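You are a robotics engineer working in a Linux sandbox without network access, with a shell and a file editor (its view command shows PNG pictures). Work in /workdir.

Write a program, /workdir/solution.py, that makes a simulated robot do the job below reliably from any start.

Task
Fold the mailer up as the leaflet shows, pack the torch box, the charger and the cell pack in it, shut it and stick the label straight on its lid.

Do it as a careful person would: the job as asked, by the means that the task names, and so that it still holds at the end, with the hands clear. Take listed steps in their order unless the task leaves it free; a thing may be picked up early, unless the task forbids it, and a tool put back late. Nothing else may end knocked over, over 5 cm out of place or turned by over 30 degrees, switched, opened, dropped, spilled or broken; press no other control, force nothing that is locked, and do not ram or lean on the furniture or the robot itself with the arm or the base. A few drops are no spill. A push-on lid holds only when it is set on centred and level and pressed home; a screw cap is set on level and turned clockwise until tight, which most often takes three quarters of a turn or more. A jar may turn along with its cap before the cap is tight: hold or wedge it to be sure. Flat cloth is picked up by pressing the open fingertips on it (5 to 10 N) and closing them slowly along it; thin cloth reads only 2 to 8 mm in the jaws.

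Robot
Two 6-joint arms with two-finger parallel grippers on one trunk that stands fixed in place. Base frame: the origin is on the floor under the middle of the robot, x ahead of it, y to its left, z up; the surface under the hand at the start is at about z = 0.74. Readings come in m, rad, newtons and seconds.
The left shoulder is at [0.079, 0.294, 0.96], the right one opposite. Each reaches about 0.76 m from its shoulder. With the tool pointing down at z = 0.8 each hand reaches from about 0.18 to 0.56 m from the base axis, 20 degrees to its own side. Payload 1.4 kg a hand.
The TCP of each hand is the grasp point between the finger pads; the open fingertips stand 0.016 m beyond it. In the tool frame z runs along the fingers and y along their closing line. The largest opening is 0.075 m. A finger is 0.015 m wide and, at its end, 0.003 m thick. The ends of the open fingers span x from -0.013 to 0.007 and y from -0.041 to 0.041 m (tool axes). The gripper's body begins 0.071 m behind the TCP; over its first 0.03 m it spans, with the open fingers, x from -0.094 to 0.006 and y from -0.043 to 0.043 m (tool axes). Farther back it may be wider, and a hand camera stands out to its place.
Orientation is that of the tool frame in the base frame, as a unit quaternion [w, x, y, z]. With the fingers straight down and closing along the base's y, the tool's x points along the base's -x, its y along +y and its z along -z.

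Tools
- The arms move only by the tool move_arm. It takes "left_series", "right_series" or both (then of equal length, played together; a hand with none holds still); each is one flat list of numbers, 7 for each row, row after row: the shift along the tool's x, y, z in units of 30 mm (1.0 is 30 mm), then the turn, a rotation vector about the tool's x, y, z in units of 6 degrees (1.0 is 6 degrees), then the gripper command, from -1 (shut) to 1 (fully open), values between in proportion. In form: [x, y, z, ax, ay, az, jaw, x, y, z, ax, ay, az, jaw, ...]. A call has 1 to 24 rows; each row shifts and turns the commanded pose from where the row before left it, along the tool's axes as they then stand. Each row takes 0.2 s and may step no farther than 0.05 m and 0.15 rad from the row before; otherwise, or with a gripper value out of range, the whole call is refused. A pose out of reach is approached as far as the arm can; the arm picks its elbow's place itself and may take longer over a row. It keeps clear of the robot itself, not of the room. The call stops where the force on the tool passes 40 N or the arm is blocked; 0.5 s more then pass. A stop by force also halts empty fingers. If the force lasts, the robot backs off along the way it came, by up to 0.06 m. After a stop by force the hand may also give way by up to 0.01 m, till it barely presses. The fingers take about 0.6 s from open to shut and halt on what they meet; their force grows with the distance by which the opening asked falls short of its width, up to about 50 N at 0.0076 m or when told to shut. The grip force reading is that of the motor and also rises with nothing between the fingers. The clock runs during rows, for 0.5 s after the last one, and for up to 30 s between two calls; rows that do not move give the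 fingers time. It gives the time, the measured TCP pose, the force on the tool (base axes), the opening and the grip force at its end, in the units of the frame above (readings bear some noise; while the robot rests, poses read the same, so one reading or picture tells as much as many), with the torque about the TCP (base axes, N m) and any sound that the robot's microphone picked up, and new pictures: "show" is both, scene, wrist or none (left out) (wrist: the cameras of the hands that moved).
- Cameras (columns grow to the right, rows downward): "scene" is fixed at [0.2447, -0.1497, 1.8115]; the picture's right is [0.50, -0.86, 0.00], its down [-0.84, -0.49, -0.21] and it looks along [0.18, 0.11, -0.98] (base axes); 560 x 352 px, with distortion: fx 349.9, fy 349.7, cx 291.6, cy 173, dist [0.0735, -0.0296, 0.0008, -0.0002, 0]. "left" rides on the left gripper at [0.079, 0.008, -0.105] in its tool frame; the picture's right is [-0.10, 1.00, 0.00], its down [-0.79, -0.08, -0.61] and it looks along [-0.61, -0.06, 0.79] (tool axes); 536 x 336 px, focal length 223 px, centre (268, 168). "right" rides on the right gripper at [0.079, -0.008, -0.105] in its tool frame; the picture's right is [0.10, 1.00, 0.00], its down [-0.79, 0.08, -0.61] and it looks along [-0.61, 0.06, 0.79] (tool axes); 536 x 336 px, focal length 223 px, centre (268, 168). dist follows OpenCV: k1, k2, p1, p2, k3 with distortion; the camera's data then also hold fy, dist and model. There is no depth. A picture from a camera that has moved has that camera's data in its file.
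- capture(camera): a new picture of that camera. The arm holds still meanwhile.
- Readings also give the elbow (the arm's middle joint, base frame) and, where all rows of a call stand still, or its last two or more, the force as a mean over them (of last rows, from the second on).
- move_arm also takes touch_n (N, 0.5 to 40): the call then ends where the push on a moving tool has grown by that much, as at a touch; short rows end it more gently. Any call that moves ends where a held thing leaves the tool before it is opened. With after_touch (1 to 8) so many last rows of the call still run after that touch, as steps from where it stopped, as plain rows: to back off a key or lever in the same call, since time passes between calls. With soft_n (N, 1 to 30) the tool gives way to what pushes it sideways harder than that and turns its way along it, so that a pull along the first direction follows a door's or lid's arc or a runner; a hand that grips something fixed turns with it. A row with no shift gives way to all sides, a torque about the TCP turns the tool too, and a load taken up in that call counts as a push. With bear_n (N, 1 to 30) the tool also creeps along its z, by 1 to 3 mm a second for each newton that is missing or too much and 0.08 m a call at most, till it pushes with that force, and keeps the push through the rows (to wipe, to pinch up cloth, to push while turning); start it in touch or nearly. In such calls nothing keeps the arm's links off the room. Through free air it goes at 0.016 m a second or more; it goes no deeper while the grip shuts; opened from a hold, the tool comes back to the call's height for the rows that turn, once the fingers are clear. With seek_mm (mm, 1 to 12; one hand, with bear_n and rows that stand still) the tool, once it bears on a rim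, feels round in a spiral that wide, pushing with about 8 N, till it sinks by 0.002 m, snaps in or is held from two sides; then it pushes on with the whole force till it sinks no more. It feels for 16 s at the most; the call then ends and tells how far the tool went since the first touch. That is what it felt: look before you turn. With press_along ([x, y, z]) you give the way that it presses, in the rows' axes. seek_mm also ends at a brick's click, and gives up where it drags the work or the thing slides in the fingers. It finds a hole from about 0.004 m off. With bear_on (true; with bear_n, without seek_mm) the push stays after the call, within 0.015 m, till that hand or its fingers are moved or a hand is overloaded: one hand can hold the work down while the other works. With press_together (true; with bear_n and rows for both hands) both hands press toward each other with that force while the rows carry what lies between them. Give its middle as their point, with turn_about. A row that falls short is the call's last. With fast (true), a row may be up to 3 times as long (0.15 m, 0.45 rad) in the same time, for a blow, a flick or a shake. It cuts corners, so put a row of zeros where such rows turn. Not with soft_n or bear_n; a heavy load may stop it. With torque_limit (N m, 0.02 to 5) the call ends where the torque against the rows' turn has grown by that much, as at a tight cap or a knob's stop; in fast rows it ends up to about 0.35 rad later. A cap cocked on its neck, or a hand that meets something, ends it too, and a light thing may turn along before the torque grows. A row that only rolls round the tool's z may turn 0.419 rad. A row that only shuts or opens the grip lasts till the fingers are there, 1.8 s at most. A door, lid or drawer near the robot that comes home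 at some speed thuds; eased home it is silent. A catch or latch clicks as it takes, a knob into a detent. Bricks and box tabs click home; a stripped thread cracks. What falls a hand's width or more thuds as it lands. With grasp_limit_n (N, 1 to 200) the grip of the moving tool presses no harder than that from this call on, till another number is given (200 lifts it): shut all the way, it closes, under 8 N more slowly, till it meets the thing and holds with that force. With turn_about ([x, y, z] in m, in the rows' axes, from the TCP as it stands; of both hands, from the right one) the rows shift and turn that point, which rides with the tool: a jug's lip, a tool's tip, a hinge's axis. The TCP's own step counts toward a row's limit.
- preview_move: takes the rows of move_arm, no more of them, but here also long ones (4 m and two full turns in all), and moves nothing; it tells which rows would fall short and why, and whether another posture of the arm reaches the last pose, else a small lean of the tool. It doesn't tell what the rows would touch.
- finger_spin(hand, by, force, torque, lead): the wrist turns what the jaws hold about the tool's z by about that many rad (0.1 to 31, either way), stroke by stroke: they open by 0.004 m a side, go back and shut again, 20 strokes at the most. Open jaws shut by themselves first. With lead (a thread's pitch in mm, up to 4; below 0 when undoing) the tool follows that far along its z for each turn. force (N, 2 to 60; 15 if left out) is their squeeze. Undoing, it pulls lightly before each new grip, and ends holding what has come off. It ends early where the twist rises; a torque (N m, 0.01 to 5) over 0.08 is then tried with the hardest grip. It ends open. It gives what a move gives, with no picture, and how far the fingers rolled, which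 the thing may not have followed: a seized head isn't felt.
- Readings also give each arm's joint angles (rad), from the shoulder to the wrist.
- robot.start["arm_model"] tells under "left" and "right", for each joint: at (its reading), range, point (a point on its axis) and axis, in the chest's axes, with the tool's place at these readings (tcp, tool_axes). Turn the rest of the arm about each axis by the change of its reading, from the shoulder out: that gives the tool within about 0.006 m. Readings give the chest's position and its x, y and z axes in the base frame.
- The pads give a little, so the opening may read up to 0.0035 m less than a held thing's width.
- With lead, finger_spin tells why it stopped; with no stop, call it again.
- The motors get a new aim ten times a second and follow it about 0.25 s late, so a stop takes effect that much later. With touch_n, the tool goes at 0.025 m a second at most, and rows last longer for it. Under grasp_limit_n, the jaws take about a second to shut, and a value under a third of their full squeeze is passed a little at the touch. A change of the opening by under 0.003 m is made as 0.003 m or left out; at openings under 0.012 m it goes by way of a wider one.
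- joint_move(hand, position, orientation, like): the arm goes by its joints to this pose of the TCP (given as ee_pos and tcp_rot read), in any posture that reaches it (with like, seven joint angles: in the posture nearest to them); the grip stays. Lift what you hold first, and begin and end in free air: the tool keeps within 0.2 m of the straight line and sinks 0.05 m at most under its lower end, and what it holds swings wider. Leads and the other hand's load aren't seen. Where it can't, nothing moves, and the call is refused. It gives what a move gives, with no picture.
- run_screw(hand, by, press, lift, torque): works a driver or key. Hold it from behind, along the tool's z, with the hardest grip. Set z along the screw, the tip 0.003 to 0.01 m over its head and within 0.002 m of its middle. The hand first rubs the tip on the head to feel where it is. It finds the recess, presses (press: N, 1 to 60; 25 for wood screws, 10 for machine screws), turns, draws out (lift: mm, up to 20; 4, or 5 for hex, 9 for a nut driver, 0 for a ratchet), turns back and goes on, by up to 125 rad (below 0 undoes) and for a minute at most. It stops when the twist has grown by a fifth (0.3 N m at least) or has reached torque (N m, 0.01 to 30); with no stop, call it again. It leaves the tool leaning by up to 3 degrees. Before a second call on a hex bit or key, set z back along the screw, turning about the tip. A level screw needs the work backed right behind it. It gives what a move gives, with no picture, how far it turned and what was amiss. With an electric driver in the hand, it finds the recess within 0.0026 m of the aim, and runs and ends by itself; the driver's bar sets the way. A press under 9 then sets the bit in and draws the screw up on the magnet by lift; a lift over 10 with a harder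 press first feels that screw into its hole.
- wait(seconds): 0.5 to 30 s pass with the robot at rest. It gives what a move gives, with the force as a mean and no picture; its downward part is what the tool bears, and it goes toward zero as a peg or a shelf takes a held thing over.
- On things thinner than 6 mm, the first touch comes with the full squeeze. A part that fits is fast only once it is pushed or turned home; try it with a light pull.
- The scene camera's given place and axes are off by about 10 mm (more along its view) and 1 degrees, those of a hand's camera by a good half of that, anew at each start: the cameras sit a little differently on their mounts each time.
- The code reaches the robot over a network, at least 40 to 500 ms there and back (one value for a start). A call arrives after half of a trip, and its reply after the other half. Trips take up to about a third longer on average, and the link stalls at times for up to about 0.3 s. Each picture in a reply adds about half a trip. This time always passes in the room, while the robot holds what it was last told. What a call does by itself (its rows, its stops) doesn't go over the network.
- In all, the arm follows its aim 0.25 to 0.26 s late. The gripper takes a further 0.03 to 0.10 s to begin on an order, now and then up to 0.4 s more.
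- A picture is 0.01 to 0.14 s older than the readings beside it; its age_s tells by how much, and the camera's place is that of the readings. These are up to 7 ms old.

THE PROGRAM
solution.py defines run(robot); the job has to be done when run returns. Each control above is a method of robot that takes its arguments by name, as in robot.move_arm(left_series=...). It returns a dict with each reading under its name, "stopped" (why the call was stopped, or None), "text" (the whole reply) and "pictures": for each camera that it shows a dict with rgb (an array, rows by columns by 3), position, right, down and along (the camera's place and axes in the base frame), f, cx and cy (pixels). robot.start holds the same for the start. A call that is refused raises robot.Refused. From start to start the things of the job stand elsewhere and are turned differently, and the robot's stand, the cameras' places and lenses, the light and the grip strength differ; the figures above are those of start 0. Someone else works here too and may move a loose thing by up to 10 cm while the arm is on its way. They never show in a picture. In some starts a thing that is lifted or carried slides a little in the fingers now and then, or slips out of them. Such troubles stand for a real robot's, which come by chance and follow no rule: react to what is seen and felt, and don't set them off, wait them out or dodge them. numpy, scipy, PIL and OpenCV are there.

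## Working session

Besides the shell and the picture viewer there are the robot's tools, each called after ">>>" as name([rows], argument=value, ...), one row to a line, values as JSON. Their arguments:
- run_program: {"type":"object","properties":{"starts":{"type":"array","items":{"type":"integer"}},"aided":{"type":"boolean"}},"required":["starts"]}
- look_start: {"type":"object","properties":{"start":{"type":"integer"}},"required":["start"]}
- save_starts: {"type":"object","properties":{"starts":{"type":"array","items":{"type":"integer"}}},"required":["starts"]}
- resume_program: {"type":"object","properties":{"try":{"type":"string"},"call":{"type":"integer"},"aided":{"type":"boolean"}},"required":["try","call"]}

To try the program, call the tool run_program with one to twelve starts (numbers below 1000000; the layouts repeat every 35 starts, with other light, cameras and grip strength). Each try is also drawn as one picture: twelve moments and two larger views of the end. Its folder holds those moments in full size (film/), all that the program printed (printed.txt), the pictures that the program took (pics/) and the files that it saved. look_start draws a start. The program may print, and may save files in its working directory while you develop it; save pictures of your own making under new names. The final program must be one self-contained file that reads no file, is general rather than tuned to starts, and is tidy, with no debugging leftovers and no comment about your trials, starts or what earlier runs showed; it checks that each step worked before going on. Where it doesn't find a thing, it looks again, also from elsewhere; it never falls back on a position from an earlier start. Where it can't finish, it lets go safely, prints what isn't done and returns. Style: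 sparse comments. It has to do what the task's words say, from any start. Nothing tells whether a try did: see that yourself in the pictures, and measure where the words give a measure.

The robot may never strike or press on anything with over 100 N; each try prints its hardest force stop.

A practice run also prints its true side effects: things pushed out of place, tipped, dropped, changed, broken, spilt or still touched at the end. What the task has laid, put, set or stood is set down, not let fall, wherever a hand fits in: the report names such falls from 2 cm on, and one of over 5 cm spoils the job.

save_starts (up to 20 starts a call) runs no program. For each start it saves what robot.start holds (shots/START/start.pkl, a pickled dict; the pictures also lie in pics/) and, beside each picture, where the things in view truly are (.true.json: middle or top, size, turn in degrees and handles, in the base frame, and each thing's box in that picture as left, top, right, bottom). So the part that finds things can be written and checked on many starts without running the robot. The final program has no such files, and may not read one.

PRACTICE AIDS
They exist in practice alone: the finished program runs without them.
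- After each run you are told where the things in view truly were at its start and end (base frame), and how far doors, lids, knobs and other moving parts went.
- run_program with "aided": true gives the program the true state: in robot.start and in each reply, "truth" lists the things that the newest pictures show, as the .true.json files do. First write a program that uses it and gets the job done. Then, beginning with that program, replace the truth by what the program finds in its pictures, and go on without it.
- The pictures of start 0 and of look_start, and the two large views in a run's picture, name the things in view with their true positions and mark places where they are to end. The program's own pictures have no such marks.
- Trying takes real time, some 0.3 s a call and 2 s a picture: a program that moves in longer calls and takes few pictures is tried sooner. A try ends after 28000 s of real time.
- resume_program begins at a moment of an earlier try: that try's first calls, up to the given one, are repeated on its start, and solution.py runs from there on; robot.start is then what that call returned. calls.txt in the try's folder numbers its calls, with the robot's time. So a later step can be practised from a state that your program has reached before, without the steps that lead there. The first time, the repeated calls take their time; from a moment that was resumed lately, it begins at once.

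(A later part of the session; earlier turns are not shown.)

```bash
cd /workdir && ls && cat b.sh && wc -l lib.py card.py see.py world.py eyes.py hands.py sites.py job.py job2.py devh.py m6.py m7.py m8.py
```

```text
b.sh
cal1.py
cal2.py
calibs.py
cam.py
card.py
clr.py
crop.py
dev.py
devh.py
dk.py
dry.py
dry2.py
dry3.py
eyes.py
geo.py
hands.py
hs.sh
job.py
job2.py
layouts.pkl
lg.sh
lib.py
lidp.py
ll.sh
m1.py
m2.py
m3.py
m4.py
m5.py
m6.py
m7.py
m8.py
mk.sh
mont.py
old
opt1.py
opt2.py
opt3.py
outl.py
pb.py
pe.py
pics
poses.pkl
pr.sh
px.py
rec.py
res.py
resume.py
runs
see.py
shots
sites.py
solution.py
start0
stats.py
t1.py
t2.py
t3.py
t4.py
t5.py
ti.py
tp.py
tp2.py
tp3.py
v
world.py
xl.py
#!/bin/bash
# b.sh main.py : builds the dev solution, with cached calibrations
python - <<'P'
import glob,pickle,base64,zlib
C={}
for f in sorted(glob.glob('runs/*/calib.pkl')):
    try: k,v=pickle.load(open(f,'rb')); C[k]=v
    except Exception: pass
open('calibs.py','w').write('\nCALIBS = pickle.loads(zlib.decompress(base64.b64decode(%r)))\n'%base64.b64encode(zlib.compress(pickle.dumps(C))))
P
./mk.sh lib.py card.py see.py world.py eyes.py hands.py sites.py job.py job2.py devh.py calibs.py "$@"
   296 lib.py
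    65 card.py
   296 see.py
    98 world.py
   227 eyes.py
   204 hands.py
   176 sites.py
   440 job.py
   310 job2.py
   132 devh.py
     6 m6.py
    14 m7.py
    36 m8.py
  2300 total
```

```bash
cd /workdir && cat lib.py card.py
```

```text
import numpy as np
import cv2
from scipy.spatial.transform import Rotation as Rot
from scipy.optimize import least_squares, minimize

HANDS = L, R = 'left', 'right'
SIDE = {'left': 1, 'right': -1}
OTHER = {'left': 'right', 'right': 'left'}
TABLE = 0.74
TIP, PALM = np.array([0.003, 0, 0.016]), np.array([0.003, 0, -0.071])
DOWN = np.diag([-1., 1., -1.])
EX, EY, EZ = np.eye(3)
rad, deg = np.radians, np.degrees
norm = np.linalg.norm
cv2.setNumThreads(1)


def vec(*a):
    return np.array(a, float)


def unit(v):
    return np.asarray(v, float) / norm(v)


def rot(v):
    return cv2.Rodrigues(np.asarray(v, float))[0]


def rotvec(R):
    return Rot.from_matrix(R).as_rotvec()


def frame(p, R=np.eye(3)):
    T = np.eye(4)
    T[:3, :3], T[:3, 3] = R, p
    return T


def inv(T):
    return frame(-T[:3, :3].T @ T[:3, 3], T[:3, :3].T)


def apply(T, pts):
    return np.asarray(pts, float) @ T[:3, :3].T + T[:3, 3]


def blend(A, B, s):
    return frame(A[:3, 3] + s * (B[:3, 3] - A[:3, 3]), A[:3, :3] @ rot(s * rotvec(A[:3, :3].T @ B[:3, :3])))


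def about(point, turn):
    R = rot(turn)
    return frame(point - R @ point, R)


def twist(x):
    return frame(x[:3], rot(x[3:6]))


def flat(x, y, yaw, z=TABLE):
    return frame([x, y, z], rot(EZ * yaw))


def heading(T):
    return np.arctan2(T[1, 0], T[0, 0])


def spread(A, B):
    """How far a hand's corners lie apart in two poses."""
    corners = vec([0, 0, 0.016], [-0.09, 0, -0.08], [0.09, 0, -0.12])
    return norm(apply(A, corners) - apply(B, corners), axis=1).max()


def wrap(a):
    return (a + np.pi) % (2 * np.pi) - np.pi


def ori(back, lean_back=0, lean_side=0):
    """Fingers down with their slanted side toward `back`, then swung toward it and to its left (degrees)."""
    return rot(EZ * rad(back)) @ rot(EX * rad(lean_side)) @ rot(-EY * rad(lean_back)) @ DOWN


# Arm geometry; joints are (azimuth, shoulder, elbow, wrist pitch, wrist yaw, roll).
UPPER, FORE, FORE_TILT, WRIST = 0.264, np.hypot(0.245, 0.06), np.arctan2(0.06, 0.245), 0.074
HAND = vec(0.044, 0, 0.1663)
TOOL0 = vec([0, 0, 1], [0, 1, 0], [-1, 0, 0])
Q_LO = vec(-2.5, -1.535, 0.30, -1.535, -1.535, -2.059)
Q_HI = vec(2.5, 2.059, 3.054, 1.535, 1.535, 2.059)


def shoulder(hand):
    return vec(0.06, 0.3 * SIDE[hand], 0.96)


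def links(hand, q):
    """Elbow, wrist pitch point, wrist centre and tool frame."""
    A = rot(EZ * q[0])
    a = q[1] + q[2] - np.pi / 2
    elbow = shoulder(hand) + A @ vec(0.02 + UPPER * np.sin(q[1]), 0, UPPER * np.cos(q[1]))
    pitch = elbow + A @ vec(np.cos(a - FORE_TILT), 0, -np.sin(a - FORE_TILT)) * FORE
    R = A @ rot(EY * (a + q[3]))
    centre = pitch + R[:, 0] * WRIST
    R = R @ rot(EZ * q[4]) @ rot(EX * q[5]) @ TOOL0
    return elbow, pitch, centre, frame(centre + R @ HAND, R)


def fk(hand, q):
    return links(hand, q)[3]


def ik(hand, T):
    """Joint angles and their least margin to a limit (below 0: out of reach)."""
    R = T[:3, :3]
    w = T[:3, 3] - R @ HAND - shoulder(hand)
    az = np.arctan2(w[1], w[0])
    M = rot(-EZ * az) @ R @ TOOL0.T
    yaw = np.arcsin(np.clip(M[1, 0], -1, 1))
    pitch = np.arctan2(-M[2, 0], M[0, 0])
    roll = np.arctan2(-M[1, 2], M[1, 1])
    x = np.hypot(w[0], w[1]) - 0.02 - WRIST * np.cos(pitch)
    z = w[2] + WRIST * np.sin(pitch)
    d = np.hypot(x, z)
    c = (d * d - UPPER ** 2 - FORE ** 2) / (2 * UPPER * FORE)
    bend = np.arccos(np.clip(c, -1, 1))
    q1 = np.arctan2(x, z) - np.arctan2(FORE * np.sin(bend), UPPER + FORE * np.cos(bend))
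    q2 = bend + FORE_TILT
    q = vec(az, q1, q2, wrap(pitch - (q1 + q2 - np.pi / 2)), yaw, roll)
    margin = min((q - Q_LO).min(), (Q_HI - q).min())
    return q, min(margin, 6 * (UPPER + FORE - d))


def mounting(hand, flaws):
    return frame(flaws[6:9]) @ about(shoulder(hand), flaws[9:12])


def bent(hand, T, change):
    """The pose T with the joints changed."""
    q = ik(hand, T)[0]
    return fk(hand, q + change) @ inv(fk(hand, q)) @ T


STIFF = vec(80, 80, 80, 10, 10, 10)


def forcing(hand, T, force, point):
    """The command under which the soft arm rests at T while `point` (tool frame) pushes with `force`."""
    q = ik(hand, T)[0]
    J = np.array([apply(fk(hand, q + d), point) - apply(fk(hand, q), point) for d in np.eye(6) * 1e-4]) / 1e-4
    return bent(hand, T, J @ force / STIFF)


# Balls (x, y, z, radius) that fill the hand and a shut finger, in the tool frame, and the wrist, about its centre.
HAND_BALLS = vec([-10, 32, -82, 15], [-10, 0, -84, 15], [-10, -32, -82, 15], [-86, 33, -80, 13], [-86, 0, -82, 13],
                 [-86, -33, -80, 13], [-48, 0, -98, 33], [-44, 0, -135, 35], [90, 0, -127, 15], [56, 0, -104, 14]) / 1000
FINGER_BALLS = vec([4, 2, 13, 3], [-9, 2, 13, 3], [1, 4, 0, 5], [-22, 4, 0, 4], [0, 6, -16, 7], [-19, 6, -16, 6],
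                   [-37, 5, -16, 5], [-3, 9, -35, 9], [-28, 8, -35, 8], [-52, 7, -35, 7], [-6, 12, -58, 12],
                   [-38, 11, -58, 11], [-70, 10, -58, 10]) / 1000
WRIST_BALLS = vec([0, 0, 13, 33], [0, 0, 45, 33], [4, 0, 76, 32], [-22, 0, 72, 32], [-71, 0, 7, 49]) / 1000


def placed(T, balls):
    return np.c_[apply(T, balls[:, :3]), balls[:, 3]]


def body(hand, T, jaw=0):
    """The balls that fill an arm."""
    q = ik(hand, T)[0]
    elbow, pitch, centre, _ = links(hand, q)
    W = frame(centre, rot(EZ * q[0]) @ rot(EY * (q[1] + q[2] + q[3] - np.pi / 2)))
    finger = FINGER_BALLS + [0, jaw / 2, 0, 0]
    fore = [[*(pitch + s * (elbow - pitch)), 0.035] for s in (0.25, 0.5, 0.75, 1)]
    return np.vstack([placed(T, np.vstack([finger, finger * [1, -1, 1, 1], HAND_BALLS])), placed(W, WRIST_BALLS), fore])


def gap(a, b):
    return (norm(a[..., None, :3] - b[:, :3], axis=-1) - a[..., 3:] - b[:, 3]).min(axis=(-2, -1))


def trunk_gap(T):
    """Room left between a hand and the robot's platform."""
    body, camera = apply(T, [[-0.044, 0, -0.075], [0.079, 0, -0.105]])
    return min(max(body[0] - 0.225, body[2] - 0.97, abs(body[1]) - 0.49), max(camera[0] - 0.2, camera[2] - 0.86),
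               *(norm(camera - shoulder(h)) - 0.115 for h in HANDS))


class Stuck(Exception):
    pass


class Slipped(Exception):
    pass


class Rig:
    """Leads the hands by their true poses; `flaws` are the joints' offsets and the shift of each arm's foot."""

    def __init__(self, robot):
        self.robot, self.clicks, self.stopped = robot, 0, ''
        self.note(robot.start)
        self.flaws = {h: np.zeros(12) for h in HANDS}
        self.cmd = {h: self.pose(h) for h in HANDS}
        self.jaw = {h: self.width(h) for h in HANDS}

    def note(self, reply):
        self.last, self.pictures = reply, dict(reply.get('pictures') or {})
        self.clicks += sum(line.count('click') for line in reply['text'].splitlines() if 'heard' in line)
        return reply

    def wait(self, seconds):
        return self.note(self.robot.wait(seconds=seconds))

    def reading(self, hand):
        w, x, y, z = self.last[hand + '_tcp_rot']
        return frame(self.last[hand + '_ee_pos'], Rot.from_quat([x, y, z, w]).as_matrix())

    def truly(self, hand, T):
        return mounting(hand, self.flaws[hand]) @ bent(hand, T, self.flaws[hand][:6])

    def as_read(self, hand, T):
        return bent(hand, inv(mounting(hand, self.flaws[hand])) @ T, -self.flaws[hand][:6])

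    def pose(self, hand):
        return self.truly(hand, self.reading(hand))

    def reach(self, hand, T):
        T = self.as_read(hand, T)
        return min(trunk_gap(T), ik(hand, T)[1] / 5)

    def width(self, hand):
        return self.last[hand + '_width']

    def force(self, hand):
        return np.array(self.last[hand + '_ft_force'])

    def play(self, paths, tries=2, **options):
        """paths: hand -> equally long lists of (pose, opening)."""
        n = len(next(iter(paths.values())))
        size = int(np.ceil(n / np.ceil(n / 24)))
        pressing = {h: self.cmd[h] for h in HANDS if h not in paths and spread(self.cmd[h], self.pose(h)) > 0.015}
        for i in range(0, n, size):
            call = dict(options)
            for hand, path in paths.items():
                rows, T = [], self.as_read(hand, self.cmd[hand])
                for U, jaw in path[i:i + size]:
                    D = inv(T) @ self.as_read(hand, U)
                    shift, turn = D[:3, 3], rotvec(D[:3, :3])
                    step = np.r_[shift, turn] / max(1, norm(shift) / 0.049, norm(turn) / 0.149)
                    rows += [*(step[:3] / 0.03), *(deg(step[3:]) / 6), np.clip(jaw / 0.0375 - 1, -1, 1)]
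                    T = T @ twist(step)
                call[hand + '_series'] = [float(v) for v in rows]
                self.cmd[hand], self.jaw[hand] = U, jaw
            stopped = self.stopped = self.note(self.robot.move_arm(**call))['stopped'] or ''
            if stopped:
                self.cmd = {h: self.pose(h) for h in HANDS}
                if pressing:
                    self.move(**pressing)
                self.stopped = stopped
                break
            if 'short by' in self.last['text']:
                off = sum(np.array([spread(T, self.pose(h)) for T, _ in path[i:i + size]]) for h, path in paths.items())
                done = i + len(off) - int(np.argmin(off[::-1]))
                for hand, path in paths.items():
                    self.cmd[hand], self.jaw[hand] = path[done - 1]
                if done < n and tries:
                    self.play({h: path[done:] for h, path in paths.items()}, tries - 1, **options)
                break

    def move(self, step=0.03, turn=0.12, rest=0, left=None, right=None, **options):
        """Straight legs through waypoints, each a pose or (pose, opening); two hands keep in step."""
        ways = {h: w if isinstance(w, list) else [w] for h, w in (('left', left), ('right', right)) if w is not None}
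        now = {h: (self.cmd[h], self.jaw[h]) for h in ways}
        paths = {h: [] for h in ways}
        for k in range(max(map(len, ways.values()))):
            goal, n = {}, 1
            for h, w in ways.items():
                g = w[min(k, len(w) - 1)]
                goal[h] = g if isinstance(g, tuple) else (g, now[h][1])
                D = inv(now[h][0]) @ goal[h][0]
                n = max(n, int(np.ceil(max(norm(D[:3, 3]) / step, norm(rotvec(D[:3, :3])) / turn))))
            for h in ways:
                paths[h] += [(blend(now[h][0], goal[h][0], (i + 1) / n), goal[h][1]) for i in range(n)]
            now = goal
        for h in ways:
            paths[h] += [now[h]] * rest
        self.play(paths, **options)

    def go(self, hand, way, **options):
        self.move(**{hand: way}, **options)

    def insist(self, **move):
        """A move that is taken up again when it ends because card has shifted between the fingers."""
        for _ in range(3):
            self.move(**move)
            if 'held' not in self.stopped:
                return


# The mailer: panel -> (parent, hinge point, way out from the hinge, outline), flat, in mm; u is right, v toward the lid.
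def box(u0, u1, v0, v1):
    return [(u0, v0), (u1, v0), (u1, v1), (u0, v1)]


def blank():
    panels = {'floor': (None, (0, 61.5), (0, -1), box(-98.3, 98.3, -61.5, 61.5)),
              'F': ('floor', (0, -61.5), (0, -1), box(-95, 95, -123.5, -61.5)),
              'B': ('floor', (0, 61.5), (0, 1), box(-95, 95, 61.5, 124.2)),
              'lid': ('B', (0, 124.2), (0, 1), box(-87, 87, 124.2, 244)),
              'tuck': ('lid', (0, 244), (0, 1), [(82, 244), (82, 283), (76, 295), (64, 302),
                                                 (-64, 302), (-76, 295), (-82, 283), (-82, 244)])}
    ear = vec([95, 65], [148, 65], [151, 68], [151, 107], [127, 120.5], [95, 123])
    wing = vec([87, 127], [100, 131], [112, 140], [125, 156], [140, 179], [140, 221], [87, 239])
    for s, n in ((-1, 'L'), (1, 'R')):
        for name, parent, outline in ((n + 'o', 'floor', box(98.3, 161.4, -62.5, 62.5)),
                                      (n + 't', n + 'o', box(161.4, 168.1, -60, 60)),
                                      (n + 'i', n + 't', [(168.1, -59), (228.5, -56.5), (228.5, 56.5), (168.1, 59)]),
                                      (f'e{n}B', 'B', ear), (f'e{n}F', 'F', ear * [1, -1]), ('w' + n, 'lid', wing)):
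            outline = np.array(outline, float)
            panels[name] = (parent, (s * outline[0, 0], 0), (s, 0), outline * [s, 1])
    return {k: (p, vec(*h, 1.5) / 1000, np.cross(vec(*d, 0), EZ), np.c_[o, np.full(len(o), 1.5)] / 1000)
            for k, (p, h, d, o) in panels.items()}


PANELS = blank()
NAMES = list(PANELS)


def fold(angles):
    """Each panel's motion from the flat blank, for hinge angles in degrees."""
    out = {None: np.eye(4)}
    for name, (parent, point, axis, _) in PANELS.items():
        out[name] = out[parent] @ about(point, axis * rad(angles.get(name, 0)))
    del out[None]
    return out


def frames(M, angles):
    return M @ np.array(list(fold(angles).values()))


CORNERS = np.array([o[np.linspace(0, len(o) - 0.01, 8).astype(int)] for *_, o in PANELS.values()])
OUTLINES = CORNERS[..., :2]


def card_gap(balls, M, angles):
    """The room between each ball and each panel."""
    back = np.linalg.inv(frames(M, angles))
    p = np.einsum('kij,...j->...ki', back[:, :3, :3], balls[..., :3]) + back[:, :3, 3]
    edge = np.roll(OUTLINES, -1, 1) - OUTLINES
    d = p[..., None, :2] - OUTLINES
    along = np.clip((d * edge).sum(-1) / ((edge * edge).sum(-1) + 1e-12), 0, 1)
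    side = edge[..., 0] * d[..., 1] - edge[..., 1] * d[..., 0]
    outside = (side > 0).any(-1) & (side < 0).any(-1)
    beside = norm(d - along[..., None] * edge, axis=-1).min(-1) * outside
    return np.hypot(beside, p[..., 2] - 0.0015) - 0.0015 - balls[..., 3:]


def block_gap(balls, P, size):
    """The room between each ball and a block that stands at P."""
    p = np.abs(apply(inv(P), balls[..., :3]) - EZ * size[2] / 2) - np.array(size) / 2
    return norm(np.maximum(p, 0), axis=-1) + np.minimum(p[..., :2].max(-1), 0) * (p[..., 2] < 0) - balls[..., 3]
```

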